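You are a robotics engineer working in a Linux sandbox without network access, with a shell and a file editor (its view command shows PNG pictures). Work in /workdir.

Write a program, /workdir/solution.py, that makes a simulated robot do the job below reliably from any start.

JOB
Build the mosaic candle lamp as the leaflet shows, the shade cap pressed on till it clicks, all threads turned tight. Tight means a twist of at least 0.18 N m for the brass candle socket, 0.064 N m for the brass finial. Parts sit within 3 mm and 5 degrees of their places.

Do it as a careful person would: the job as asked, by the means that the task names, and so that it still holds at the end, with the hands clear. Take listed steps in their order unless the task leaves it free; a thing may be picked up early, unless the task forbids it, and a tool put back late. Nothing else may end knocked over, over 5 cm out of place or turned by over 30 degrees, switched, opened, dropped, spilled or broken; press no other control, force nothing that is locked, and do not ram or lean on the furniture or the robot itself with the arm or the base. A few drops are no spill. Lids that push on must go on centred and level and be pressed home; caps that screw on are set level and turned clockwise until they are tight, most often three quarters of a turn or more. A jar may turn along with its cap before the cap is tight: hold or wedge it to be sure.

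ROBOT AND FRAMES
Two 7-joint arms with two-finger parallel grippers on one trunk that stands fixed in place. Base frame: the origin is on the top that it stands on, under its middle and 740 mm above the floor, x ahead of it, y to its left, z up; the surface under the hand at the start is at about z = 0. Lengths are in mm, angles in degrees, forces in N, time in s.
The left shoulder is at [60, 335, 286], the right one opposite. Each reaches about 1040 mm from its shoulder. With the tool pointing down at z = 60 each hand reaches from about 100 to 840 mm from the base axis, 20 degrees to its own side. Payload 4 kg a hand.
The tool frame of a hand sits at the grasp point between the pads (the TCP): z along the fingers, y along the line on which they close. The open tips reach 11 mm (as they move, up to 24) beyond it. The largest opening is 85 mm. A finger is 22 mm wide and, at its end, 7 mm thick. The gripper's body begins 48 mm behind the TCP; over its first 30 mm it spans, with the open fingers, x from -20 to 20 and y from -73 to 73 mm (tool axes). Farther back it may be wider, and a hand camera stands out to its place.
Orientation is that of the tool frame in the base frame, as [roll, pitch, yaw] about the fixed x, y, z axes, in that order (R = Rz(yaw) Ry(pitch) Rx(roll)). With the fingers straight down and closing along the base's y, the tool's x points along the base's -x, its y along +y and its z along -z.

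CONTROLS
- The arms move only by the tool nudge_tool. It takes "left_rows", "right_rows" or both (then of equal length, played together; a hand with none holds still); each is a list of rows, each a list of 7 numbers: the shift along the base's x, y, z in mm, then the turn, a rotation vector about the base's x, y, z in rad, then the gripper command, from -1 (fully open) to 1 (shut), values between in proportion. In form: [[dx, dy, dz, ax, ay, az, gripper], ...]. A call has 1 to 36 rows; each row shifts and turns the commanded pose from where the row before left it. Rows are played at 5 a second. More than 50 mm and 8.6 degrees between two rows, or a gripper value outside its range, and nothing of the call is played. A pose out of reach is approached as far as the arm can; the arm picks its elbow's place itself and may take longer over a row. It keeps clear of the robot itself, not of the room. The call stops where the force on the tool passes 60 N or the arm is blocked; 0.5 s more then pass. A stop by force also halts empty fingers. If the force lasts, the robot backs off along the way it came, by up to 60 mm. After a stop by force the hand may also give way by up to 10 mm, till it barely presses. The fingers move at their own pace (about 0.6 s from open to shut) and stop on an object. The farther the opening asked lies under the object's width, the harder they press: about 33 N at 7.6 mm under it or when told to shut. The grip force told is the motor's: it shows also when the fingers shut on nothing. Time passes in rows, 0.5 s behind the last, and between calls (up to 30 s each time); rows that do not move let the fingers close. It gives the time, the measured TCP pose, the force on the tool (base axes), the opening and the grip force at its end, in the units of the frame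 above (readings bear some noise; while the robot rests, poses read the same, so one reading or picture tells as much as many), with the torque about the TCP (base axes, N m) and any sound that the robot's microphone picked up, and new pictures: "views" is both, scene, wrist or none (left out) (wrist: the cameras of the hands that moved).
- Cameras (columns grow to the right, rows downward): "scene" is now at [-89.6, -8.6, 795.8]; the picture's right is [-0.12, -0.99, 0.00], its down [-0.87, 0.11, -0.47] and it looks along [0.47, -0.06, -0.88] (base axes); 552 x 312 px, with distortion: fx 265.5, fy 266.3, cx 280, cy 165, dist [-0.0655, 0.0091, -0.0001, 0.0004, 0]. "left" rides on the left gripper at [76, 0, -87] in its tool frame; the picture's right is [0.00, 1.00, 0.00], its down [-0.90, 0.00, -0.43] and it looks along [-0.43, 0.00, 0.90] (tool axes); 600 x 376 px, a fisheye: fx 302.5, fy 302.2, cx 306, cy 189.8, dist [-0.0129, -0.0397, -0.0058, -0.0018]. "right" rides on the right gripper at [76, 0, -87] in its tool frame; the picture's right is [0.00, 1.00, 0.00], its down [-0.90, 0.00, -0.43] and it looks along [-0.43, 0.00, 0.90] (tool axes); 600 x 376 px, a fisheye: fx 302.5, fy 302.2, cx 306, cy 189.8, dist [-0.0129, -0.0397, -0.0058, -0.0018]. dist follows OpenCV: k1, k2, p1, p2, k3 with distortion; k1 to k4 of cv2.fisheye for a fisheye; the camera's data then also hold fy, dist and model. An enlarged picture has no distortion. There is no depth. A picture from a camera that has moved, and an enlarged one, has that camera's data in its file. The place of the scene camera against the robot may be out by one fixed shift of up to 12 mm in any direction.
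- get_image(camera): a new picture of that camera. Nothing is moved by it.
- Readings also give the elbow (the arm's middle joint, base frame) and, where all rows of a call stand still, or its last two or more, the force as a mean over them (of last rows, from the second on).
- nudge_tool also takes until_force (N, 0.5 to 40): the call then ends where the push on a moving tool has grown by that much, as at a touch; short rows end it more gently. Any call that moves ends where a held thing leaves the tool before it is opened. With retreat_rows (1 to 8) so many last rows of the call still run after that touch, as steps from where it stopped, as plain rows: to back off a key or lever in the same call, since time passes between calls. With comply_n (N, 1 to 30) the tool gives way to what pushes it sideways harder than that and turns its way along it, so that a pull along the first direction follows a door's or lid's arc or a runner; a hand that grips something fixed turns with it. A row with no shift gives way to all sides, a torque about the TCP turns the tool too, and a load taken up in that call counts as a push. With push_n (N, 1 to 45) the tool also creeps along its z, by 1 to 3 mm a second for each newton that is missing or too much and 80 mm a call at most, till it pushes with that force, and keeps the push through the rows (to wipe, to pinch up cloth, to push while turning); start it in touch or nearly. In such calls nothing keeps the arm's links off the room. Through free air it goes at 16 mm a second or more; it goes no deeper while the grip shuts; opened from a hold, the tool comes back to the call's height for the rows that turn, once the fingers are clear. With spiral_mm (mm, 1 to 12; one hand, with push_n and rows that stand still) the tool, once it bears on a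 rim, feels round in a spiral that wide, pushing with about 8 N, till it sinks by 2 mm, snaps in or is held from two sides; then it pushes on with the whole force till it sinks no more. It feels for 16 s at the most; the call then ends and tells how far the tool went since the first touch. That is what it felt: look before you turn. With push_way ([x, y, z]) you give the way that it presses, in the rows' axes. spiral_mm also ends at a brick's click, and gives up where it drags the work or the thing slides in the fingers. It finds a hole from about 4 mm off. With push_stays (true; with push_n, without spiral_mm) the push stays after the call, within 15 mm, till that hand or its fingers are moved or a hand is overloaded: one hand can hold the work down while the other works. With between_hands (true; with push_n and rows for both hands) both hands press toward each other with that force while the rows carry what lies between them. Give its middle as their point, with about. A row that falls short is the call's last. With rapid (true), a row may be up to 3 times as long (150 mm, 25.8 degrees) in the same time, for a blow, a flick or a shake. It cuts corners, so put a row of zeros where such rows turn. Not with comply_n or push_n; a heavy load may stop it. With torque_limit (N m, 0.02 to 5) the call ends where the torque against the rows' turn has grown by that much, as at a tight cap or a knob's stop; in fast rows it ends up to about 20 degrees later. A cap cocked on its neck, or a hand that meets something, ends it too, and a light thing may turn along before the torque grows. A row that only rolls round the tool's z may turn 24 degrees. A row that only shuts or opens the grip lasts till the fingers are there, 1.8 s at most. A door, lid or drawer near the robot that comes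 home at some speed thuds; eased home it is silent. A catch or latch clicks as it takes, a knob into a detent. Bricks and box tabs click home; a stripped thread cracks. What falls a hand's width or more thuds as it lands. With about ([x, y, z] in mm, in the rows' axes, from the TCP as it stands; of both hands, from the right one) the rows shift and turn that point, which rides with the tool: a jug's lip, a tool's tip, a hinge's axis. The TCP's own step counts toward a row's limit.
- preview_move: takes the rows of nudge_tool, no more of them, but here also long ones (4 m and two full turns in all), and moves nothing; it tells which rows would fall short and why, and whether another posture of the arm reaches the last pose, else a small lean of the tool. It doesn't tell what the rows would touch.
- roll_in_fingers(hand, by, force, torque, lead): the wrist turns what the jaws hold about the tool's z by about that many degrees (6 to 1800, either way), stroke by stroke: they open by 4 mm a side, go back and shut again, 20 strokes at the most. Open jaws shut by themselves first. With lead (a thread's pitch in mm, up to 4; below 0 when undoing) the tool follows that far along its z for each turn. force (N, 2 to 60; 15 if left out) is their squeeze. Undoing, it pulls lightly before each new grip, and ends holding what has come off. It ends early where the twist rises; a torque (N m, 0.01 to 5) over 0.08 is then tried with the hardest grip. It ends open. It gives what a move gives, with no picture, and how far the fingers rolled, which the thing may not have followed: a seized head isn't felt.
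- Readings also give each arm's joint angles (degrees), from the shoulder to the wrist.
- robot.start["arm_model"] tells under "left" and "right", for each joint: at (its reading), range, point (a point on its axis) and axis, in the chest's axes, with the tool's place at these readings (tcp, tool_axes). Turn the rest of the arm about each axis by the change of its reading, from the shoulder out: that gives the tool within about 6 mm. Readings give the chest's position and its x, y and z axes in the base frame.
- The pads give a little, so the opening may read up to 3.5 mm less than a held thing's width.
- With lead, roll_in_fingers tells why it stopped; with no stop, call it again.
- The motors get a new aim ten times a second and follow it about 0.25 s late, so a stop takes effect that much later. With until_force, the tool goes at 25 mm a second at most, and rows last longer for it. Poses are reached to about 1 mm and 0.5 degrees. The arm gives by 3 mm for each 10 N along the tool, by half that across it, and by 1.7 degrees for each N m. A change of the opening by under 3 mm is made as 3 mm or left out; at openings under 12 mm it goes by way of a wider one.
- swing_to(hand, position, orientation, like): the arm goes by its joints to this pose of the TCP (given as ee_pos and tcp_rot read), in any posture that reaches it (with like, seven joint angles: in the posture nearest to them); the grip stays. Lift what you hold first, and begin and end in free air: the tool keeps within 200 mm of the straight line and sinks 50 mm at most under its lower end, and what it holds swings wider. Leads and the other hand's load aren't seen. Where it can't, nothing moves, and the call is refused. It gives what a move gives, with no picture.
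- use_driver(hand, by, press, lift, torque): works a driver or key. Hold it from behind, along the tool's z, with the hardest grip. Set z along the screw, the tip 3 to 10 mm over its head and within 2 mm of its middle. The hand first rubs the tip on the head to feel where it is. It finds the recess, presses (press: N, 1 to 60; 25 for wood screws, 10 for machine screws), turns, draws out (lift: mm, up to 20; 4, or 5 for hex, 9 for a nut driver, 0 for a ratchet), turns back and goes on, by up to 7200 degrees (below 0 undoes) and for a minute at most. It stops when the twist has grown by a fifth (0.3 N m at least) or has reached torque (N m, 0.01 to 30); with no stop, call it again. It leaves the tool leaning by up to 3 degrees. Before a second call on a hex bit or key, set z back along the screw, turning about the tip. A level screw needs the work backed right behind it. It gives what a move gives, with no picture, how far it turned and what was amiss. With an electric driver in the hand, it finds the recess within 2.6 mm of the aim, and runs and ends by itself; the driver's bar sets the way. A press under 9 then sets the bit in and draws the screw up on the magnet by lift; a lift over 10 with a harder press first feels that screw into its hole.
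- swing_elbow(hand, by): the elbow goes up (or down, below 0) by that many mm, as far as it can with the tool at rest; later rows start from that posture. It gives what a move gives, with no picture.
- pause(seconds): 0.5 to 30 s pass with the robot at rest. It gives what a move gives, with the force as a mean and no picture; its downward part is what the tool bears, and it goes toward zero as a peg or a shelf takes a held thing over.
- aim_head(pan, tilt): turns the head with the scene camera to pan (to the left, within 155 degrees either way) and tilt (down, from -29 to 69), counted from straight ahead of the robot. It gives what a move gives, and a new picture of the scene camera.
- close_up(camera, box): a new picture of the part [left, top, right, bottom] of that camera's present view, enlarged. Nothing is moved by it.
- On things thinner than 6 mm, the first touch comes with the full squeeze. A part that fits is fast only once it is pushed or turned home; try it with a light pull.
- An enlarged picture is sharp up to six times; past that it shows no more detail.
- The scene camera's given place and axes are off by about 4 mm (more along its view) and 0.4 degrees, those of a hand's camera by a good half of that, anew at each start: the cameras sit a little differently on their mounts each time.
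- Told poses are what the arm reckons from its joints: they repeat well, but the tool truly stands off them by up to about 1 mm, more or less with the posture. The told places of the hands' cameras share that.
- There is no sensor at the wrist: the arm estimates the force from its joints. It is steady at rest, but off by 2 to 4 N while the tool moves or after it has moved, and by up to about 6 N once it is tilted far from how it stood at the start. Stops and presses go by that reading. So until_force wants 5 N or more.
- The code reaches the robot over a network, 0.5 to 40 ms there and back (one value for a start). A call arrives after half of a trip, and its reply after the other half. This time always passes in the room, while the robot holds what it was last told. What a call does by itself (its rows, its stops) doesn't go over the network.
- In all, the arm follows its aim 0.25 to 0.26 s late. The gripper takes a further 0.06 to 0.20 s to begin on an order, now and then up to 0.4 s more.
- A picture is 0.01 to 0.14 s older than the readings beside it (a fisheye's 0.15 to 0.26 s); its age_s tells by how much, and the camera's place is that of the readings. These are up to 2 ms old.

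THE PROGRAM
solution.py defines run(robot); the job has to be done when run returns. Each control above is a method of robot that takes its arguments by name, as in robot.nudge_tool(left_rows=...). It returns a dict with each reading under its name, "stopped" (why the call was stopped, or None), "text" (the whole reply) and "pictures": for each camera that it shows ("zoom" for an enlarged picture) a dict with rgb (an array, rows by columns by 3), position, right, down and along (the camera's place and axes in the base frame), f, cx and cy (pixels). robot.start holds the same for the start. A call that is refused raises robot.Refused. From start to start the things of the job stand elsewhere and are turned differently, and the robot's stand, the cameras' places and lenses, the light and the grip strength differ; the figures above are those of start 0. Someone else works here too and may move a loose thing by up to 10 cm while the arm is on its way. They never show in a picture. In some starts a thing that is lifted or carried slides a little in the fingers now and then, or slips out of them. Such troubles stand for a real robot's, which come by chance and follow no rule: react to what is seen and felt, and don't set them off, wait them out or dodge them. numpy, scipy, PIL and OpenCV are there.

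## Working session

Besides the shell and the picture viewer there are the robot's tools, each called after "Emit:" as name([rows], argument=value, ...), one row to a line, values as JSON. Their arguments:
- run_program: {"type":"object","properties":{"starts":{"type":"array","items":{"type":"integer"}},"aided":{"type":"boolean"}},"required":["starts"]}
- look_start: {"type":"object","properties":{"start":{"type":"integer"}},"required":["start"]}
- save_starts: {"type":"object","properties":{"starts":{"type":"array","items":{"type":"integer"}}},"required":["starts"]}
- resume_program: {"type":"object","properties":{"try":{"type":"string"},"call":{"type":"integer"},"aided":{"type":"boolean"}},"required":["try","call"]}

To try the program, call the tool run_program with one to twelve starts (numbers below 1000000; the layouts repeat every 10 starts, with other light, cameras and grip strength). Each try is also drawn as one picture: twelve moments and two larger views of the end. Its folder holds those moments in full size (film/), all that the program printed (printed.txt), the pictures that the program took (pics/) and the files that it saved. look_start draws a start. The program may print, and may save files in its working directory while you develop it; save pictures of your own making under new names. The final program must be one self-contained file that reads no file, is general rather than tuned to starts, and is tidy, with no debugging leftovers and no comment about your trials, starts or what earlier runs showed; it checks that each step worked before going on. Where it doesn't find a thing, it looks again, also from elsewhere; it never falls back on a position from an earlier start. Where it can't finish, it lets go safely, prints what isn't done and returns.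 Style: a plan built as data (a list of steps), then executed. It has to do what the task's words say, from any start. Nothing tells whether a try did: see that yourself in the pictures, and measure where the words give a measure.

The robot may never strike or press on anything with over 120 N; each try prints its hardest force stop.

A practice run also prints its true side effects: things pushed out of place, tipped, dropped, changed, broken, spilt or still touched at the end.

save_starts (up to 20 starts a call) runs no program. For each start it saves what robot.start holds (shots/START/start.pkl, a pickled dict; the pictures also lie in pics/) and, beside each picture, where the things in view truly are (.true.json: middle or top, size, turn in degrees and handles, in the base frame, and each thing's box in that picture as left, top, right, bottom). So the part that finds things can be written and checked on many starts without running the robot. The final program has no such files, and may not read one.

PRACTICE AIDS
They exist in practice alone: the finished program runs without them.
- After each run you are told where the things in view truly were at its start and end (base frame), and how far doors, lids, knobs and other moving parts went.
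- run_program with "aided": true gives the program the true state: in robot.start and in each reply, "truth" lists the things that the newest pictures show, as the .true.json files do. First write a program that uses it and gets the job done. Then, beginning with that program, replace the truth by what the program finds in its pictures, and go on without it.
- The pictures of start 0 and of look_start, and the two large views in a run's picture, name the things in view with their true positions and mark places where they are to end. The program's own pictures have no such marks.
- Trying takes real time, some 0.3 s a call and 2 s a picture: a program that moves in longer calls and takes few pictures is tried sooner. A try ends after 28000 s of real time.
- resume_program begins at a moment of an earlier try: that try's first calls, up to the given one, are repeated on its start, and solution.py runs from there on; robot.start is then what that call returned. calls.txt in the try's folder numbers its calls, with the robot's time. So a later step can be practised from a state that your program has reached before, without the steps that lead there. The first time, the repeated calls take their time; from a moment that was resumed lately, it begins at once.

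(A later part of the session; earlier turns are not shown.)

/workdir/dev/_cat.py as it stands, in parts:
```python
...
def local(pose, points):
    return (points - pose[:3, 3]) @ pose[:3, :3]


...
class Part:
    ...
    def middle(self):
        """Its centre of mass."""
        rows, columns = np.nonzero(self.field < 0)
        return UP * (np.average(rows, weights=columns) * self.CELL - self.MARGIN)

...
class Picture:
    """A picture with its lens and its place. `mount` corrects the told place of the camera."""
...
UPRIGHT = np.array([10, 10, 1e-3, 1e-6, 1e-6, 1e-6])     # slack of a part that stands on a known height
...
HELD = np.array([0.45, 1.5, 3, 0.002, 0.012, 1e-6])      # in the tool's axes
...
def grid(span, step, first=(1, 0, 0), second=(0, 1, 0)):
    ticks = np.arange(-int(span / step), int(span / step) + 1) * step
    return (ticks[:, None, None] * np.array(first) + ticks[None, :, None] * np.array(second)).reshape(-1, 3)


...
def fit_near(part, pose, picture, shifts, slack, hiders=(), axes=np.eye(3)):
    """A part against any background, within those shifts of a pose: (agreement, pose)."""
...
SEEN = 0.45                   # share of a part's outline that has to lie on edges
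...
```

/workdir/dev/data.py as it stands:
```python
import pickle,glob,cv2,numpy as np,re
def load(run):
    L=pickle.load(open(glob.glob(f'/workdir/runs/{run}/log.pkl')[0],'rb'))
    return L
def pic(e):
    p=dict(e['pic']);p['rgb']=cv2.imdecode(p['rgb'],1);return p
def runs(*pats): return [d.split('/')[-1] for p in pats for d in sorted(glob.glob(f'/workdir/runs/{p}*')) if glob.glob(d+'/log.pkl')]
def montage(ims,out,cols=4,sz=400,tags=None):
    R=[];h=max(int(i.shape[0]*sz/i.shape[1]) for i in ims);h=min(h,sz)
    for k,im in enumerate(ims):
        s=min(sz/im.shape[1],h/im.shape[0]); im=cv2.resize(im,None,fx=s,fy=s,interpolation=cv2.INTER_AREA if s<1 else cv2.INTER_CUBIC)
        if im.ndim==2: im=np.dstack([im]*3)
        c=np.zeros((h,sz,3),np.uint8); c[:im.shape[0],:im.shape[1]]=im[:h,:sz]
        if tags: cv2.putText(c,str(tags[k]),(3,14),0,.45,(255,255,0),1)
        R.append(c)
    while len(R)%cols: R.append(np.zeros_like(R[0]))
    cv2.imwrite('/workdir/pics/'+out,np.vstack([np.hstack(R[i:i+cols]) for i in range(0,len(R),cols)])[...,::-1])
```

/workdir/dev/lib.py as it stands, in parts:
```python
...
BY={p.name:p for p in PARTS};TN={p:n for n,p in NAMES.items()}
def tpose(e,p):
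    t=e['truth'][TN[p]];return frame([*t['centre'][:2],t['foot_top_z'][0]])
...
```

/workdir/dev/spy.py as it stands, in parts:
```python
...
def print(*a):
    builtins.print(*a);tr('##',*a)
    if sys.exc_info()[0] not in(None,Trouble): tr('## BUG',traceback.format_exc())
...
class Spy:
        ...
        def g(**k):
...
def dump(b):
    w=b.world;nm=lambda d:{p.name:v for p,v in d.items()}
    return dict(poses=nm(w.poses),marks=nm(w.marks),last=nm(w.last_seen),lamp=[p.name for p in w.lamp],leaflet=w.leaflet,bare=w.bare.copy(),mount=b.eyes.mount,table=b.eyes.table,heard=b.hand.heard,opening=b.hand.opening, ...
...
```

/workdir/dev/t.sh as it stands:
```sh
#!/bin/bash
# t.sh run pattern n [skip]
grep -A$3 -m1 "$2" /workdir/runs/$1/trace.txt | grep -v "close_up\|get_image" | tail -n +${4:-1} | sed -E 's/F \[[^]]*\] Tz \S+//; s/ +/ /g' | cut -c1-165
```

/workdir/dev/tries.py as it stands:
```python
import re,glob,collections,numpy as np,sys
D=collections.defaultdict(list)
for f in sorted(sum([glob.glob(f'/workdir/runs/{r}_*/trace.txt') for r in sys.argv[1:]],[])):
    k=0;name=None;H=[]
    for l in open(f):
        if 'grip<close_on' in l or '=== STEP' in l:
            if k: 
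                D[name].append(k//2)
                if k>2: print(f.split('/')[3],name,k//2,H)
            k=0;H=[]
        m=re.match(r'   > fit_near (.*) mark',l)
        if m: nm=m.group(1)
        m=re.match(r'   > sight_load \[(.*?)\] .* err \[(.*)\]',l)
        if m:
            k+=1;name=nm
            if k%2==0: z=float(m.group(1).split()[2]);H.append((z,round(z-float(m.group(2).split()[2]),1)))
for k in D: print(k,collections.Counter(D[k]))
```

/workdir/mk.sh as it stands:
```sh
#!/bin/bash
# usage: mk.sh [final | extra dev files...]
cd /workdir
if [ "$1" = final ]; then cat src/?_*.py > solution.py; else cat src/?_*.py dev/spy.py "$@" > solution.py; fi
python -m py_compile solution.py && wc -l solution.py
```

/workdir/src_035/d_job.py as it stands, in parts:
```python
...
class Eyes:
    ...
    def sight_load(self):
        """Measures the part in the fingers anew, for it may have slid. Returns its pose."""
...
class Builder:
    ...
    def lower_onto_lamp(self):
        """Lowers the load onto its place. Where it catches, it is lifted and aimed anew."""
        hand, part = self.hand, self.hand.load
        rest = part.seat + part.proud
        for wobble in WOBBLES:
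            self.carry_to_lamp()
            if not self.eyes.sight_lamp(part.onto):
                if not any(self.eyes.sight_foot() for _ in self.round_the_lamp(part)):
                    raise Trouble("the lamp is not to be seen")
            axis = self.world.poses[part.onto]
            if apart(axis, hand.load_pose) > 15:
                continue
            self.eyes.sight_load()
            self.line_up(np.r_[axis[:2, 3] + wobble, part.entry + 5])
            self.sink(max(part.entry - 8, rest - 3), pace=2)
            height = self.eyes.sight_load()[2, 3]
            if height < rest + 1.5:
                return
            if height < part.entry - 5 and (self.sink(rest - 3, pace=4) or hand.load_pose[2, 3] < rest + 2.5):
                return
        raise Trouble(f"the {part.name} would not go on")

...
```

View /workdir/pics/m.png

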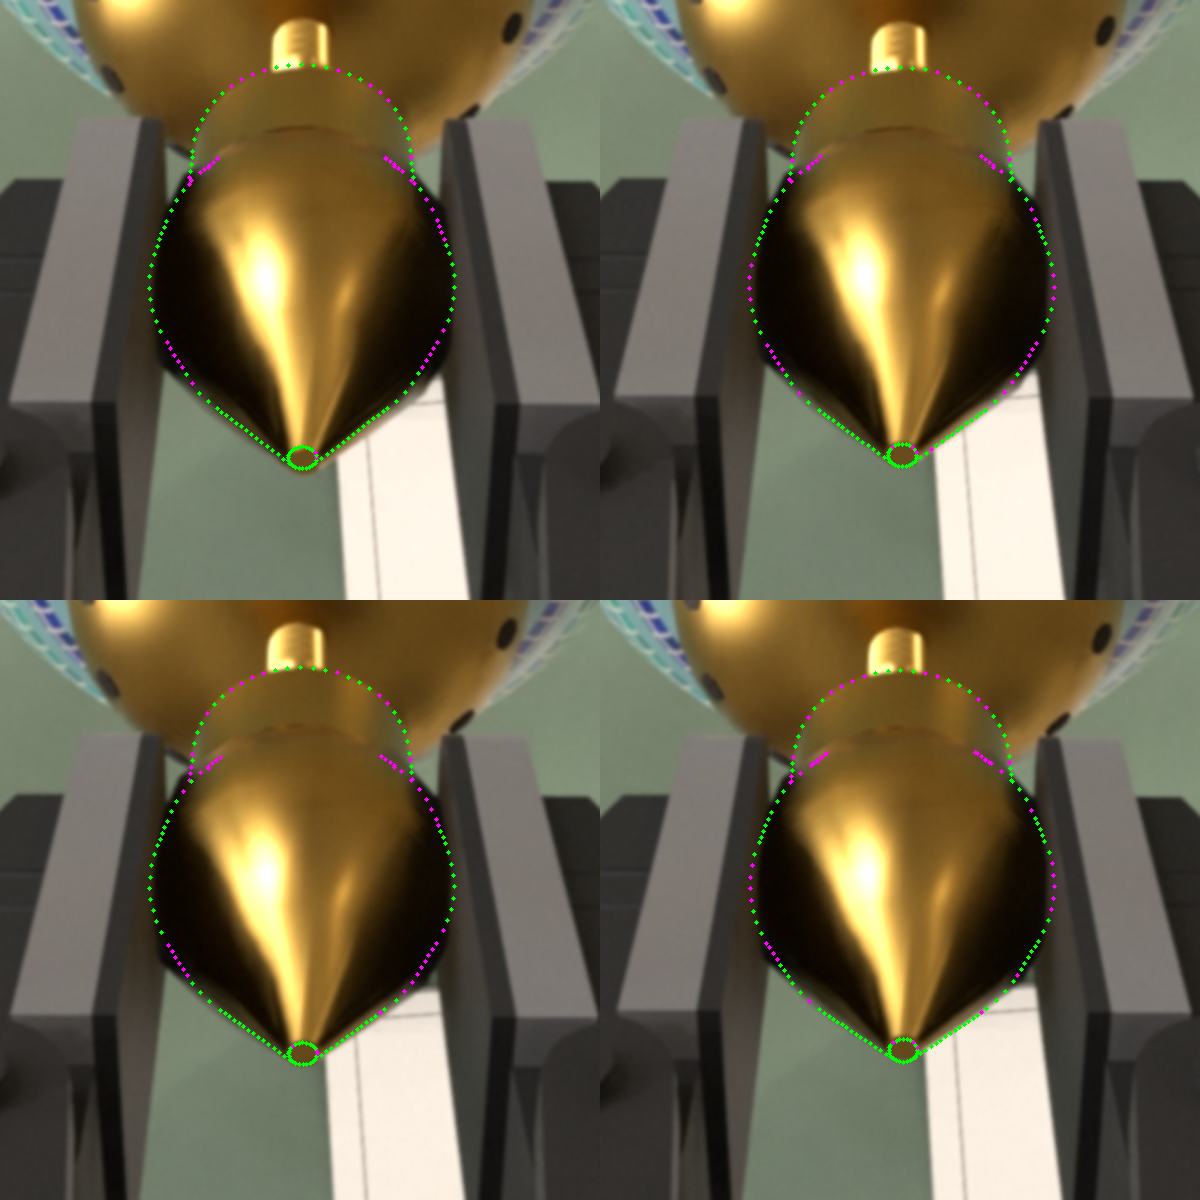

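```bash
cd /workdir/dev && cat > held4.py <<'E'
from lib import *
import collections,multiprocessing as mp
np.set_printoptions(suppress=True,linewidth=170,precision=1)
def job(f):
    L=pickle.load(open(f,'rb'));out=[];first=None;last_on=None
    for i,e in enumerate(L):
        if 'sight_grip' in e['tag']: g=e;first=None
        if 'sight_load' in e['tag'] and e['load']:
            p=BY[e['load']]
            if first is None:
                if 'g' not in dir(): continue
                P=Picture(pic(g),g['mount'],g['table'])
                if p.name not in g['poses']: continue
                first=np.linalg.inv(g['tool'])@fit_near(p,g['poses'][p.name],P,grid(6,.8),UPRIGHT)[1]
            P=Picture(pic(e),e['mount'],e['table']);axes=e['tool'][:3,:3]
            mark,pose=fit_near(p,e['tool']@first,P,grid(14,.8,axes[:,1]/5,axes[:,2]),HELD,axes=axes)
            if mark<SEEN or p.onto.name not in e['poses']: continue
            t=tpose(e,p);off=(e['poses'][p.onto.name]-tpose(e,p.onto))[:3,3]*[1,1,0]
            true=local(e['tool'],t[:3,3]+off);h=local(e['tool'],pose[:3,3])
            out.append((f.split('/')[2],p.name,first[:3,3],h,true,local(e['tool'],P.eye),p.middle[2]))
    return out
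if __name__=='__main__':
    fs=sorted(glob.glob('../runs/029_*/log.pkl')+glob.glob('../runs/03[0-46]_*/log.pkl'))
    R=sum(mp.Pool(6).map(job,fs),[]);pickle.dump(R,open('held4.pkl','wb'))
E
nproc; time python held4.py; python - <<'E'
import pickle,numpy as np,collections
np.set_printoptions(suppress=True,linewidth=170,precision=1)
R=pickle.load(open('/workdir/dev/held4.pkl','rb'))
D=collections.defaultdict(list)
for r,n,f,h,t,eye,m in R:
    rise=f[2]-h[2];ray=h-[0,0,m]-eye;a=h+ray/ray[2]*rise if 0<rise<4 else h
    D[n].append(np.r_[t-f,h-t,a-t])
for n,v in D.items():
    v=np.array(v);print('%-14s'%n,len(v),'true-first z min/max',v[:,2].min().round(1),v[:,2].max().round(1),'x mean/sd',v[:,0].mean().round(1),v[:,0].std().round(1),'| now x',v[:,3].mean().round(1),v[:,3].std().round(1),'z',v[:,5].mean().round(1),v[:,5].std().round(1),'| ray x',v[:,6].mean().round(1),v[:,6].std().round(1),'z',v[:,8].mean().round(1),v[:,8].std().round(1),v[:,8].max().round(1))
for r,n,f,h,t,eye,m in R:
    if n=='finial' or abs(t[2]-f[2])>1.5: print(r,n,f,h-f,t-f)
E
```

```text
2
dome           50 true-first z min/max -0.6 1.1 x mean/sd 0.4 0.6 | now x -0.1 0.4 z -0.6 0.3 | ray x -0.4 0.4 z -0.1 0.3 0.6
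blue bead      46 true-first z min/max -3.6 1.2 x mean/sd 0.4 0.7 | now x -0.1 0.7 z -0.5 0.8 | ray x -0.5 0.7 z 0.1 0.9 2.5
baluster       58 true-first z min/max -0.6 2.4 x mean/sd 0.2 0.5 | now x -0.0 0.6 z -0.3 0.4 | ray x -0.2 0.5 z -0.1 0.4 0.6
red bead       46 true-first z min/max -0.7 0.8 x mean/sd 0.4 0.6 | now x -0.1 0.6 z -0.6 0.6 | ray x -0.5 0.5 z -0.0 0.4 1.0
shade ring     46 true-first z min/max -0.6 0.7 x mean/sd 0.4 0.9 | now x -0.2 0.5 z -0.7 0.4 | ray x -0.6 0.5 z -0.0 0.3 0.6
candle socket  46 true-first z min/max -0.8 0.8 x mean/sd 0.7 0.6 | now x -0.6 0.4 z -0.6 0.3 | ray x -0.9 0.3 z -0.2 0.3 0.8
candle         46 true-first z min/max -0.8 3.6 x mean/sd 0.6 0.6 | now x -0.6 0.5 z 0.1 0.6 | ray x -0.7 0.6 z 0.3 0.4 1.1
shade          44 true-first z min/max -0.2 1.1 x mean/sd 0.3 1.0 | now x 0.1 1.3 z -0.6 0.5 | ray x -0.0 1.2 z -0.3 0.4 0.4
shade cap      44 true-first z min/max -1.1 0.8 x mean/sd 0.3 0.7 | now x -0.3 0.5 z -0.1 0.4 | ray x -0.4 0.4 z 0.0 0.4 1.1
finial         78 true-first z min/max -0.6 6.3 x mean/sd 0.2 1.2 | now x -0.1 0.8 z -0.5 1.1 | ray x -0.6 0.5 z 0.1 0.5 1.8
029_start1032 finial [ 0.  -0.9 33.8] [ 0.2 -0.1  0.1] [ 0.7 -0.3  0.7]
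029_start1032 finial [ 0.  -0.9 33.8] [ 0.1 -0.  -0.6] [0.  0.4 0.2]
029_start1033 blue bead [-0.7 -1.4 26. ] [-0.1  0.2 -5.3] [-1.2 -0.5 -3.1]
029_start1033 blue bead [-0.7 -1.4 26. ] [-0.1  0.3 -4.8] [-1.2 -0.5 -3.6]
029_start1033 finial [-0.7 -0.5 34.7] [ 0.6 -1.   1.3] [ 1.  -1.   0.5]
029_start1033 finial [-0.7 -0.5 34.7] [ 0.6 -0.8  1.3] [ 1.4 -0.7  0.2]
029_start1034 finial [-0.3 -0.7 33.8] [ 0.1 -0.2 -0.4] [ 0.8 -0.3 -0.1]
029_start1034 finial [-0.3 -0.7 33.8] [ 0.1 -0.1 -0.5] [-0.1  0.1 -0.1]
029_start1035 blue bead [ 0.4  1.4 25.7] [ 0.3 -0.5 -2.3] [ 0.5 -0.3 -1.8]
029_start1035 blue bead [ 0.4  1.4 25.7] [ 0.3 -0.6 -2. ] [ 0.3 -0.8 -2.5]
029_start1035 finial [-0.3  1.2 34.5] [ 0.4 -0.4 -0.2] [ 1.1 -1.  -0.1]
029_start1035 finial [-0.3  1.2 34.5] [ 0.5 -0.2 -0.1] [ 1.3 -1.  -0. ]
029_start1038 finial [ 0.3 -1.2 34.8] [ 0.2 -0.6 -1.1] [ 0.1 -0.  -0.5]
029_start1038 finial [ 0.3 -1.2 34.8] [ 0.2 -0.5 -1.2] [ 0.5 -0.2 -0.2]
029_start1039 finial [-0.9 -1.3 34.1] [ 0.9 -0.4  1.5] [ 2.5  0.  -0.4]
029_start1039 finial [-0.9 -1.3 34.1] [ 0.9 -0.1  1.5] [ 2.  -0.1  0. ]
030_start1030 finial [-1.3 -1.  33.4] [-0.  -0.3 -0.8] [-1.1 -0.8  0.6]
030_start1030 finial [-1.3 -1.  33.4] [-0.1 -0.5 -1. ] [-0.2 -0.6  0.2]
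030_start1031 finial [-0.3  0.2 33.5] [ 0.1 -0.5 -0.8] [-0.9 -0.4  0.1]
030_start1031 finial [-0.3  0.2 33.5] [ 0.3 -0.8 -0.6] [ 0.2 -1.2 -0. ]
030_start1031 finial [-0.3  0.2 33.5] [ 0.1 -0.8 -0.5] [ 0.8 -0.9 -0.2]
030_start1031 finial [-0.3  0.2 33.5] [ 0.3 -0.9 -0.2] [ 0.2 -0.9  0.2]
030_start1031 finial [-0.3  0.2 33.5] [ 0.2 -0.3 -0.7] [0.3 0.2 0.5]
030_start1031 finial [-0.3  0.2 33.5] [ 0.1 -0.5 -0.6] [ 0.8 -0.8 -0.1]
030_start1031 finial [-0.3  0.2 33.5] [ 0.3 -0.5 -0. ] [ 0.7 -1.   0.3]
030_start1031 finial [-0.3  0.2 33.5] [ 0.3 -0.7 -0.1] [1.8 0.8 0.4]
030_start1031 finial [-0.3  0.2 33.5] [ 0.3 -0.9 -0.3] [ 0.1 -0.3  0.2]
030_start1031 finial [-0.3  0.2 33.5] [ 0.2 -0.4 -0. ] [0.9 0.7 0.2]
030_start1031 finial [-0.3  0.2 33.5] [ 0.2 -0.7 -0.1] [ 0.5 -0.5  0.5]
030_start1031 finial [-0.3  0.2 33.5] [ 0.4 -0.6  0.2] [ 1.5 -1.3  0.1]
030_start1031 finial [-0.6 -1.  34.4] [ 0.3  0.5 -0.3] [ 0.6  0.9 -0.2]
030_start1031 finial [-0.6 -1.  34.4] [0.4 0.3 0.3] [0.6 0.5 0.1]
030_start1036 finial [-0.1  1.  34.3] [ 0.4 -0.3 -0.1] [1.4 0.2 0.1]
030_start1036 finial [-0.1  1.  34.3] [ 0.5 -0.4 -0.1] [ 0.3  0.7 -0.1]
030_start1037 candle [-0.1 -0.4 45.7] [ 0.1 -0.1  3.8] [ 0.  -0.4  3.6]
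030_start1037 candle [-0.1 -0.4 45.7] [-0.1 -0.   3.8] [ 0.2 -0.6  2.9]
030_start1037 finial [-1.1  0.7 33.6] [ 0.2 -1.1  0. ] [ 0.5 -0.6 -0.1]
030_start1037 finial [-1.1  0.7 33.6] [ 0.1 -1.3 -0.1] [ 0.2 -1.5  0.1]
030_start1040 finial [-0.  -1.  34.4] [0.1 1.8 0.1] [ 0.5  1.8 -0. ]
030_start1040 finial [-0.  -1.  34.4] [ 0.   1.9 -0. ] [-0.4  1.9 -0. ]
030_start1041 blue bead [-0.5  0.9 25.6] [ 0.4  0.3 -1.9] [ 1.1 -0.  -2.2]
030_start1041 blue bead [-0.5  0.9 25.6] [ 0.4  0.4 -2.5] [ 1.2 -0.3 -2.3]
030_start1041 finial [-0.1  1.  33.6] [ 0.4 -0.2  0.6] [ 1.4 -0.5 -0.1]
030_start1041 finial [-0.1  1.  33.6] [ 0.3 -0.2  0.5] [ 0.7 -0.7 -0.1]
030_start1042 finial [ 0.5  0.2 33.5] [ 0.2 -0.  -0.6] [ 0.5 -0.1 -0.3]
030_start1042 finial [ 0.5  0.2 33.5] [ 0.2 -0.3 -0.7] [ 0.  -0.1  0.1]
030_start1043 baluster [-0.5 -0.4 32.5] [0.1 0.5 1.2] [0.5 0.7 1.5]
030_start1043 baluster [-0.5 -0.4 32.5] [0.  0.7 1.5] [0.5 0.3 1.5]
030_start1043 baluster [-0.5 -0.4 32.5] [-0.   0.6  1.3] [0.6 0.2 1.7]
030_start1043 baluster [-0.5 -0.4 32.5] [-0.   0.3  1.5] [0.4 0.2 1.7]
030_start1043 baluster [-0.5 -0.4 32.5] [-0.1  0.4  1.6] [0.8 0.3 1.8]
030_start1043 baluster [-0.5 -0.4 32.5] [-0.2  0.1  1.9] [0.  0.1 1.8]
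030_start1043 baluster [-0.5 -0.4 32.5] [-0.1  0.5  1.8] [0.6 0.3 1.5]
030_start1043 baluster [-0.5 -0.4 32.5] [-0.2  0.4  1.3] [0.6 1.3 1.6]
030_start1043 baluster [-0.5 -0.4 32.5] [-0.1  0.5  1.5] [0.5 0.1 1.6]
030_start1043 baluster [-0.5 -0.4 32.5] [0.2 0.6 1.5] [0.9 0.7 2.4]
030_start1043 candle [-0.9  0.2 46. ] [ 0.2 -0.2  3. ] [ 0.8 -0.3  2.8]
030_start1043 candle [-0.9  0.2 46. ] [-0.1 -0.2  3.2] [0.8 0.3 3.4]
030_start1043 finial [-0.  -1.  34.4] [-0.1  1.1 -1.7] [-0.6  1.3  0.1]
030_start1043 finial [-0.  -1.  34.4] [-0.2  1.1 -1.6] [-0.3  1.4 -0.1]
030_start1044 finial [ 0.5 -0.4 34.6] [0.1 0.1 0.1] [-0.1 -0.1  0.1]
030_start1044 finial [ 0.5 -0.4 34.6] [ 0.2  0.1 -0.4] [0.8 0.5 0.1]
030_start1044 finial [ 0.5 -0.4 34.6] [0.2 0.2 0.1] [ 0.5 -0.6  0.4]
030_start1044 finial [ 0.5 -0.4 34.6] [ 0.2  0.4 -0.2] [2.3 0.9 0.3]
030_start1044 finial [ 0.5 -0.4 34.6] [0.2 0.1 0.2] [ 0.6 -0.   0.2]
030_start1044 finial [ 0.5 -0.4 34.6] [ 0.2  0.1 -0.2] [ 0.9 -0.1  0.2]
030_start1044 finial [ 0.5 -0.4 34.6] [0.2 0.1 0.1] [ 0.5  0.1 -0.3]
030_start1044 finial [ 0.5 -0.4 34.6] [0.3 0.4 0.2] [2.4 0.9 0.3]
030_start1044 finial [ 0.5 -0.4 34.6] [ 0.3  0.5 -0. ] [ 0.  -0.2  0.4]
030_start1044 finial [ 0.5 -0.4 34.6] [0.3 0.  0. ] [1.8 1.7 0.2]
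030_start1044 finial [ 0.5 -0.4 34.6] [ 0.2  0.3 -0. ] [ 0.5  0.5 -0.4]
030_start1044 finial [ 0.5 -0.4 34.6] [ 0.2  0.4 -0.1] [ 0.5  0.3 -0.1]
030_start1044 finial [-0.6 -0.6 34.1] [ 0.   0.5 -0. ] [1.  0.5 0.4]
030_start1044 finial [-0.6 -0.6 34.1] [0.2 0.4 0. ] [0.  0.  0.4]
030_start1045 finial [-0.6  0.8 33.6] [0.7 0.2 0.8] [ 1.2 -0.1  0.7]
030_start1045 finial [-0.6  0.8 33.6] [0.6 0.2 0.7] [2.2 0.5 0.3]
033_start1053 finial [-0.1  0.2 33.3] [0.6 1.  1.2] [ 1.6  1.1 -0.2]
033_start1053 finial [-0.1  0.2 33.3] [0.6 1.2 0.9] [ 1.3  1.6 -0.2]
033_start1055 finial [-1.   1.3 34.1] [0.3 0.2 1. ] [0.7 0.5 0.8]
033_start1055 finial [-1.   1.3 34.1] [ 0.4 -0.5  1.7] [ 0.6 -0.1  1.2]
033_start1058 finial [ 1.  -0.2 33.5] [0.  0.9 0.3] [ 0.3  0.5 -0.1]
033_start1058 finial [ 1.  -0.2 33.5] [0.  0.6 0.6] [-0.3  1.2  0.5]
034_start1052 finial [-0.5  0.6 34. ] [-0.1  0.5  5.2] [-0.7  0.6  6.3]
034_start1052 finial [-0.5  0.6 34. ] [-0.4  0.1  5.2] [-0.7  0.3  5.6]
036_start2003 finial [ 0.1  0.5 33.3] [-0.5 -0.5 -2.5] [-1.9 -0.5  0.4]
036_start2003 finial [ 0.1  0.5 33.3] [-0.5 -0.2 -2.5] [-1.7 -0.4 -0.4]
036_start2003 finial [ 0.1  0.5 33.3] [-0.5 -0.1 -2.8] [-2.3  0.6 -0.6]
036_start2003 finial [ 0.1  0.5 33.3] [-0.5  0.  -2.7] [-2.1 -0.9 -0. ]
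036_start2003 finial [ 0.1  0.5 33.3] [-0.5 -0.4 -2.7] [-1.4 -0.1 -0.2]
036_start2003 finial [ 0.1  0.5 33.3] [-0.5 -0.2 -2.5] [-1.9 -1.2 -0. ]
036_start2003 finial [ 0.1  0.5 33.3] [-0.6 -0.7 -2.6] [-1.8 -0.9 -0.2]
036_start2003 finial [ 0.1  0.5 33.3] [-0.6 -0.4 -2.7] [-1.4 -0.4 -0. ]
036_start2003 finial [ 0.1  0.5 33.3] [-0.5 -0.4 -2.5] [-2.1 -0.2  0.2]
036_start2003 finial [ 0.1  0.5 33.3] [-0.6 -0.4 -2.5] [-1.7  0.2 -0.1]
036_start2003 finial [ 0.1  0.5 33.3] [-0.6 -0.2 -2.8] [-2.2 -0.2 -0.2]
036_start2003 finial [ 0.1  0.5 33.3] [-0.5 -0.5 -2.6] [-1.6 -0.3 -0. ]
036_start2003 finial [-1.1 -0.2 33.7] [0.3 0.2 0.2] [ 1.  -0.2  0.6]
036_start2003 finial [-1.1 -0.2 33.7] [0.2 0.3 0.3] [0.  0.1 0.3]
real	0m57.003s
user	1m47.381s
sys	0m2.787s
```

```bash
cd /workdir && python - <<'E'
p='src/d_job.py';s=open(p).read()
old="""            height = self.eyes.sight_load()[2, 3]
"""
new="""            seen, felt = self.eyes.sight_load()[2, 3], (hand.pose @ self.eyes.first_hold)[2, 3]
            height = felt if 0 < seen - felt < 3.5 else seen      # a small sideways shift looks like a rise
"""
assert s.count(old)==1
open(p,'w').write(s.replace(old,new))
E
./mk.sh && rm -rf runs/0[0-2]*/pics runs/03[0-5]*/pics; df -h /workdir | tail -1
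```

```text
1724 solution.py
/dev/vda        252G  6.2G   75G   8% /
```

Emit:
run_program(starts=[2003], aided=true)

```text
start 2003: the program ran to its end; ended at 895 s after 433 calls; force stops 0; side effects: none; picture: runs/037_start2003/film.png
truly, at the start (base frame, mm): brass lamp foot middle [443.0, -73.0, 68.0], turned 159.0 degrees; brass dome middle [675.0, -255.0, 12.0], turned 110.0 degrees; blue bead middle [424.0, 134.0, 9.0], turned 138.0 degrees; brass baluster middle [752.0, -234.0, 22.0], turned 119.0 degrees; red bead middle [606.0, -171.0, 9.0], turned 124.0 degrees; brass shade ring middle [311.0, 5.0, 8.0], turned 111.0 degrees; short lamp candle middle [443.0, -273.0, 19.0], turned 112.0 degrees; mosaic lamp shade middle [165.0, -98.0, 59.0], turned 112.0 degrees; brass candle socket middle [270.0, 102.0, 15.0], turned -51.0 degrees; brass shade cap middle [639.0, -329.0, 18.0], turned -51.0 degrees; brass finial middle [352.0, -176.0, 20.0], turned -26.0 degrees; leaflet middle [395.0, -476.0, 133.0], turned 145.0 degrees
truly, at the end (base frame, mm): brass lamp foot middle [442.0, -73.0, 68.0], turned 158.0 degrees; brass dome middle [442.0, -73.0, 30.0], turned 134.0 degrees; blue bead middle [443.0, -73.0, 51.0], turned 120.0 degrees; brass baluster middle [443.0, -73.0, 82.0], turned 144.0 degrees; red bead middle [442.0, -73.0, 113.0], turned 140.0 degrees; brass shade ring middle [443.0, -73.0, 129.0], turned 82.0 degrees; short lamp candle middle [443.0, -73.0, 160.0], turned 136.0 degrees; mosaic lamp shade middle [442.0, -73.0, 185.0], turned 79.0 degrees; brass candle socket middle [442.0, -73.0, 140.0], turned -104.0 degrees; brass shade cap middle [443.0, -73.0, 252.0], turned -18.0 degrees; brass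 finial middle [443.0, -73.0, 281.0], turned 62.0 degrees
While trying to set the shade in its ring: the shade slipped out of the fingers.
While trying to start the finial on the cap: the finial slipped out of the fingers.
The lamp is built.
```

```bash
cd /workdir && python dev/tries.py 037 | head -4; dev/t.sh 037_start2003 "STEP start the finial" 130 | grep -v preview
```

```text
dome Counter({1: 1})
blue bead Counter({1: 1})
baluster Counter({1: 1})
red bead Counter({1: 1})
=== STEP start the finial on the cap after call 324
 #325 572.4 r 10 [349.9, -179.8, 136.4] [180, 0, 13] w 85.1 0 q [26, 17, -1, 123, 0, 40, -14] el 688 travel<look_at<locate<fetch 
 > recognise upright of 1 at [ 350.5 -178.7]: finial 0.78 [ 350.9 -177.5 0. ] err [-1.1 -1.5 0.2] tilt 0.0/0
 > recognise fallen of 1 at [ 350.5 -178.7]: finial 0.78 [ 350.9 -177.5 0. ] err [-1.1 -1.5 0.2] tilt 0.0/0
 #329 575.5 r 2 [350.6, -179.6, 174.2] [180, 0, 14] w 85.1 0 q [26, 13, -1, 120, 0, 47, -14] el 696 travel<take<fetch<put_on 
 #330 579.4 r 17 [350.8, -177.9, 73.6] [-180, 0, -77] w 45.2 0 q [38, 26, 13, 127, -12, 28, -92] el 662 travel<take<fetch<put_on 
 > fit_near finial mark 0.42 [ 351.5 -177.4 0. ] err [-0.5 -1.4 0.2] tilt 0.0/0
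 > still_there True
 #333 583.1 r 9 [350.6, -177.5, 34.5] [-180, 0, -77] w 45.2 0 q [35, 32, 10, 129, -15, 20, -89] el 640 approach<take<fetch<put_on 
 #334 584.3 r 1 [350.8, -176.7, 34.6] [180, 0, -77] w 24.8 29 q [34, 32, 10, 128, -15, 20, -89] el 640 grip<close_on<take<fetch<put_on 
 > fit_near finial mark 0.59 [ 350.2 -177.1 0. ] err [-0.8 -1.1 0.2] tilt 0.0/0
 #337 588.5 r 34 [350.5, -176.5, 269.9] [180, 0, -77] w 0.0 21 q [44, 5, 18, 108, -2, 67, -102] el 705 travel<carry_to_lamp<lower_onto_lamp<put row 12 : the held thi
## While trying to start the finial on the cap: the finial slipped out of the fingers.
 #338 589.4 r 1 [350.5, -176.5, 269.6] [180, 0, -77] w 14.0 0 q [43, 5, 18, 108, -2, 67, -102] el 705 grip<empty_hands<carry 
 #339 592.6 r 13 [350.1, -176.3, 179.6] [-180, 0, 14] w 85.1 0 q [32, 13, 6, 119, -2, 49, -12] el 696 travel<search<locate<fetch 
CHANGE brass finial [351.0, -176.0, 20.0] -> [360.0, -210.0, 12.0] tilt 90
 > recognise upright of 1 at [ 358.2 -211.2]: finial 0.38 [ 360.8 -210.3 -0. ] err [ 0.8 -0.3 7.1] tilt 0.0/90
 > recognise fallen of 1 at [ 358.2 -211.2]: finial 0.91 [ 341. -219.2 10.9] err [-1. -1.5 0.2] tilt 84.9/90
 #343 596.1 r 4 [355.7, -213.1, 132.1] [-180, 0, 37] w 85.1 0 q [23, 17, 2, 125, -1, 38, 18] el 688 travel<look_at<locate<fetch 
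 > recognise upright of 1 at [ 355.9 -212.8]: finial 0.38 [ 360.7 -210.5 -0. ] err [ 0.7 -0.5 7.1] tilt 0.0/90
 > recognise fallen of 1 at [ 355.9 -212.8]: finial 0.91 [ 340.8 -219.3 11.3] err [-1.2 -1.6 0.4] tilt 85.4/90
 #347 601.3 r 13 [356.3, -212.8, 132.3] [180, 0, -53] w 85.1 0 q [41, 18, 25, 125, -12, 39, -60] el 686 travel<look_at<locate<fetch 
 > recognise upright of 1 at [ 355.7 -213. ]: finial 0.19 [ 359.5 -214. 0. ] err [-0.5 -4. 7.2] tilt 0.0/90
 > recognise fallen of 1 at [ 355.7 -213. ]: finial 0.91 [ 340.8 -219.1 11.8] err [-1.1 -1.6 0.5] tilt 86.6/90
 #351 607.4 r 12 [361.3, -210.7, 67.0] [-180, 10, 23] w 45.2 0 q [24, 31, 4, 119, -3, 40, 4] el 645 travel<take<rearrange<fetch 
 > fit_near finial mark 0.45 [ 340.3 -219.3 11.8] err [-1.5 -1.9 0.5] tilt 86.6/90
 > still_there True
 #354 611.2 r 9 [360.7, -211.1, 27.2] [180, 10, 22] w 45.2 0 q [24, 37, 3, 120, -3, 33, 4] el 620 approach<take<rearrange<fetch<put_on 
 #355 612.3 r 1 [360.8, -211.1, 27.1] [180, 10, 22] w 24.5 29 q [24, 37, 3, 120, -3, 33, 4] el 620 grip<close_on<take<rearrange<fetch<put_o 
 #356 614.5 r 7 [361.3, -211.3, 161.8] [180, 10, 22] w 24.5 29 q [25, 20, 4, 112, -1, 57, 2] el 680 travel<set_down<rearrange<fetch 
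 #357 616.4 r 7 [370.6, -194.9, 279.6] [180, 9, 26] w 24.5 29 q [26, 13, 2, 98, 0, 78, 2] el 695 travel<set_down<rearrange<fetch 
 #358 618.3 r 7 [420.3, -83.6, 297.5] [180, -6, 42] w 24.5 29 q [33, 14, 0, 92, -1, 68, 8] el 693 travel<set_down<rearrange<fetch 
 #359 621.1 r 7 [354.7, 29.8, 284.1] [-180, -47, 4] w 24.5 30 q [96, 15, 22, 115, 55, 49, -108] el 692 travel<set_down<rearrange<fetch 
 #360 623.0 r 7 [316.6, 94.2, 220.8] [180, -70, -17] w 24.5 29 q [104, 49, 20, 93, 53, 76, -136] el 560 travel<set_down<rearrange<fetch 
 #361 625.0 r 7 [316.9, 94.0, 91.8] [180, -70, -17] w 24.5 30 q [102, 63, 16, 92, 54, 71, -149] el 474 travel<set_down<rearrange<fetch 
 #362 626.1 r 3 [316.9, 94.1, 55.4] [180, -70, -17] w 24.5 30 q [102, 68, 16, 90, 54, 69, -151] el 443 travel<set_down<rearrange<fetch 
 #363 628.8 r 11 [317.1, 94.6, 27.0] [180, -70, -17] w 24.5 29 q [102, 71, 15, 88, 53, 68, -153] el 418 approach<set_down<rearrange<fetch<put_on 
 #364 630.0 r 1 [317.1, 94.6, 27.0] [180, -70, -17] w 40.0 0 q [102, 71, 15, 88, 53, 68, -153] el 418 grip<let_go<set_down<rearrange<fetch<put 
 #365 632.3 r 8 [316.6, 93.8, 276.8] [180, -70, -17] w 40.0 0 q [103, 43, 17, 91, 55, 82, -132] el 594 travel<look_at<locate<fetch 
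 #366 634.6 r 7 [374.0, -2.8, 287.9] [-179, -35, 15] w 85.1 0 q [67, 6, 5, 115, 40, 40, -74] el 703 travel<look_at<locate<fetch 
 #367 637.1 r 7 [413.4, -68.6, 294.7] [-180, 0, 51] w 85.1 0 q [28, 19, -12, 86, 4, 75, 12] el 683 travel<look_at<locate<fetch 
 #368 639.0 r 7 [330.5, 90.9, 205.6] [-180, 0, 72] w 85.1 0 q [46, 32, -18, 84, 10, 66, 7] el 642 travel<look_at<locate<fetch 
 #369 640.1 r 3 [330.4, 91.2, 134.9] [-180, 0, 72] w 85.1 0 q [47, 37, -17, 90, 12, 55, 5] el 623 travel<look_at<locate<fetch 
CHANGE brass finial [360.0, -210.0, 12.0] -> [328.0, 92.0, 20.0] tilt 0
 > recognise upright of 1 at [329.8 90.8]: finial 0.81 [327.2 89.9 -0. ] err [-0.8 -2.1 0.1] tilt 0.0/0
 > recognise fallen of 1 at [329.8 90.8]: finial 0.81 [327.2 89.9 -0. ] err [-0.8 -2.1 0.1] tilt 0.0/0
 #373 643.3 r 3 [327.0, 90.0, 73.9] [-180, 0, 73] w 44.5 0 q [48, 42, -16, 94, 14, 46, 4] el 599 travel<take<fetch<put_on 
 > fit_near finial mark 0.43 [327. 89.7 0. ] err [-1. -2.3 0.2] tilt 0.0/0
 > still_there True
 #376 647.0 r 9 [326.6, 89.7, 34.1] [-180, 0, 73] w 44.5 0 q [48, 46, -14, 95, 15, 41, 2] el 580 approach<take<fetch<put_on 
 #377 648.7 r 1 [326.6, 89.7, 34.0] [-180, 0, 73] w 24.5 29 q [48, 46, -14, 95, 15, 41, 2] el 580 grip<close_on<take<fetch<put_on 
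 > fit_near finial mark 0.63 [326.6 89.9 0. ] err [-0.4 -2.1 0.2] tilt 0.0/0
 #380 651.6 r 6 [355.5, 49.0, 59.3] [-180, 0, 50] w 24.5 30 q [46, 41, -9, 98, 9, 42, -10] el 603 travel<carry_to_lamp<lower_onto_lamp<put 
 #381 657.2 r 25 [441.0, -75.1, 312.1] [180, 0, 49] w 24.5 29 q [28, 21, -9, 80, 3, 79, 12] el 679 travel<carry_to_lamp<lower_onto_lamp<put 
CHANGE brass finial [327.0, 92.0, 20.0] -> [442.0, -73.0, 298.0] tilt 0
 > fit_near shade cap mark 0.68 [442.5 -74.4 233. ] err [-0.5 -1.4 -0.7] tilt 0.0/0
 > fit_near finial mark 0.61 [441.3 -75. 278.3] err [-0.8 -2.1 -0.1] tilt 0.4/0
 > sight_load [441.3 -75. 278.3] hold [ 0.2 0.2 34. ] err [-0.8 -2.1 -0.1] tilt 0.4/0
 #385 659.7 r 2 [441.8, -73.8, 307.6] [180, 0, 49] w 24.5 29 q [28, 21, -9, 80, 3, 79, 12] el 678 line_up<lower_onto_lamp<put_on<carry 
 #386 660.6 r 2 [442.8, -74.0, 308.8] [180, 0, 49] w 24.5 29 q [28, 22, -9, 80, 3, 79, 12] el 678 line_up<lower_onto_lamp<put_on<carry 
 #387 661.5 r 2 [441.5, -74.9, 307.7] [180, 0, 49] w 24.5 29 q [27, 21, -9, 80, 3, 79, 12] el 678 line_up<lower_onto_lamp<put_on<carry 
 #388 663.5 r 7 [442.0, -74.1, 300.9] [180, 0, 49] w 24.5 29 q [28, 22, -9, 81, 3, 78, 12] el 676 approach<sink<lower_onto_lamp<put_on 
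CHANGE brass finial [442.0, -73.0, 298.0] -> [443.0, -73.0, 287.0] tilt 0
 > fit_near finial mark 0.66 [442.3 -74.3 267.4] err [-0.8 -1.4 0.6] tilt 0.3/0
 > sight_load [442.3 -74.3 267.4] hold [-0.1 0.3 33.5] err [-0.8 -1.4 0.6] tilt 0.3/0
 #391 688.4 r 0 [442.3, -73.7, 300.4] [-180, 0, -130] w 36.0 0 q [60, 23, 40, 83, -15, 79, -150] el 670 screw<put_on<carry ROLLED 360.0 in 3: None
 #392 691.5 r 12 [442.9, -74.3, 299.9] [-180, 0, 20] w 36.0 0 q [32, 21, -2, 82, 1, 77, -14] el 677 unwind<screw<put_on<carry 
 #393 693.0 r 5 [476.8, -32.8, 333.0] [180, 0, 50] w 85.1 0 q [31, 29, -8, 64, 4, 88, 11] el 656 travel<round_the_lamp<inspect 
 > fit_near shade cap mark 0.70 [441.6 -74.8 233. ] err [-1.4 -1.8 -0.7] tilt 0.0/0
 > fit_near finial mark 0.56 [441.8 -74.8 265.8] err [-1.3 -1.9 -0. ] tilt 0.5/0
 > inspect finial 5.8
=== TRUE brass finial [443.0, -73.0, 286.0] [266.0, 305.0] tilt 0 yaw 61.0 foot [442.0, -73.0, 68.0] 158.0
=== STEP turn the finial tight after call 396
 #397 702.7 l 0 [449.5, 250.3, 339.7] [16, 90, -74] w 85.1 0 q [-39, 42, -13, 105, -60, 100, -34] el 597 swing<steady<tighten<carry 
 #399 704.8 l 8 [442.2, 24.9, 241.2] [29, 90, -61] w 85.1 0 q [-16, 54, -21, 118, -84, 74, -11] el 536 steady<tighten<carry 
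 #400 709.6 l 21 [442.1, -75.5, 241.0] [-159, 90, 111] w 85.1 0 q [-4, 56, -26, 116, -98, 67, -8] el 526 approach<steady<tighten<carry 
 #401 711.4 l 1 [442.4, -75.2, 241.1] [-122, 90, 148] w 51.7 29 q [-4, 56, -26, 116, -98, 67, -8] el 526 grip<close_on<steady<tighten<carry 
 > fit_near shade cap mark 0.55 [441.2 -74.9 233. ] err [-1.8 -1.9 -0.7] tilt 0.0/0
 > fit_near finial mark 0.58 [441.4 -74.9 266.2] err [-1.7 -1. 0.4] tilt 0.4/0
 > inspect finial 6.2
 #405 715.6 r 9 [441.6, -74.7, 336.0] [-180, 0, 109] w 44.8 0 q [20, 22, -22, 75, 8, 84, 69] el 676 travel<surround<tighten 
 #406 717.9 r 9 [442.0, -75.6, 299.3] [-180, 0, 110] w 44.5 0 q [19, 23, -22, 81, 8, 78, 69] el 674 approach<surround<tighten<carry 
 #407 787.6 r 0 [442.0, -74.0, 298.1] [180, 0, -170] w 36.4 0 q [75, 33, 71, 83, -31, 86, -175] el 634 screw<tighten<carry ROLLED 1000.0 in 6: None
 #408 790.7 r 12 [442.5, -74.2, 298.0] [-180, 0, 4] w 36.4 0 q [2, 30, -53, 80, 24, 81, -50] el 652 unwind<screw<tighten<carry 
 #409 792.6 r 7 [476.7, -32.4, 333.0] [-180, 0, 49] w 85.1 0 q [7, 40, -62, 63, 34, 94, -10] el 613 travel<round_the_lamp<inspect 
CHANGE brass finial [443.0, -74.0, 286.0] -> [443.0, -73.0, 283.0] tilt 0
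 > fit_near shade cap mark 0.54 [441.3 -75.3 233. ] err [-1.7 -2.3 -0.7] tilt 0.0/0
 > fit_near finial mark 0.57 [441.5 -75.3 263.5] err [-1.6 -2.4 0.1] tilt 0.5/0
 > inspect finial 3.5
 #413 796.8 r 9 [441.3, -75.8, 332.2] [180, 0, 109] w 45.2 0 q [-6, 40, -80, 76, 39, 94, 42] el 612 travel<surround<tighten 
 #414 799.0 r 8 [441.6, -75.9, 297.2] [-180, 0, 110] w 45.2 0 q [-6, 42, -79, 80, 41, 90, 41] el 602 approach<surround<tighten<carry 
 #415 866.3 r 0 [441.9, -74.3, 296.1] [-180, 1, 19] w 36.4 0 q [19, 24, -21, 80, 8, 78, -22] el 671 screw<tighten<carry t the wrist rose to the torque asked for ROLL
 #416 877.4 r 0 [441.7, -74.2, 295.8] [-180, 1, 16] w 37.3 0 q [20, 24, -20, 80, 8, 78, -25] el 672 screw<tighten<carry t the wrist rose to the torque asked for ROLL
 #417 879.1 r 6 [476.0, -32.0, 333.0] [180, 0, 49] w 84.8 0 q [21, 30, -27, 64, 13, 88, 4] el 649 travel<round_the_lamp<inspect 
CHANGE brass finial [443.0, -73.0, 283.0] -> [443.0, -73.0, 281.0] tilt 0
 > fit_near shade cap mark 0.54 [441.5 -75.1 233. ] err [-1.5 -2.1 -0.7] tilt 0.0/0
 > fit_near finial mark 0.58 [441.6 -75. 261. ] err [-1.5 -2.1 0.2] tilt 0.3/0
 > inspect finial 1.0
 #421 882.1 l 1 [442.2, -75.3, 241.2] [-118, 90, 152] w 85.1 0 q [-4, 56, -26, 116, -98, 67, -8] el 526 grip<withdraw_helper<tighten<carry 
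 #422 885.6 l 15 [450.3, 249.9, 340.7] [-142, 90, 128] w 85.1 0 q [-39, 42, -13, 105, -61, 100, -34] el 599 withdraw_helper<tighten<carry 
=== TRUE brass finial [443.0, -73.0, 281.0] [261.0, 300.0] tilt 0 yaw 62.0 foot [442.0, -73.0, 68.0] 158.0
=== STEP check the lamp after call 422
 > fit_near foot mark 0.93 [441.2 -74.3 0. ] err [-0.8 -1.3 0. ] tilt 0.0/0
```

```bash
cd /workdir && ./mk.sh final && diff final_035.py solution.py; cp solution.py final_038.py; rm -rf src_038; cp -r src src_038; awk 'length>120' solution.py | wc -l; python -c "import ast;ast.parse(open('solution.py').read())"
```

```text
1637 solution.py
1419c1419,1420
<             height = self.eyes.sight_load()[2, 3]
---
>             seen, felt = self.eyes.sight_load()[2, 3], (hand.pose @ self.eyes.first_hold)[2, 3]
>             height = felt if 0 < seen - felt < 3.5 else seen      # a small sideways shift looks like a rise
0
```

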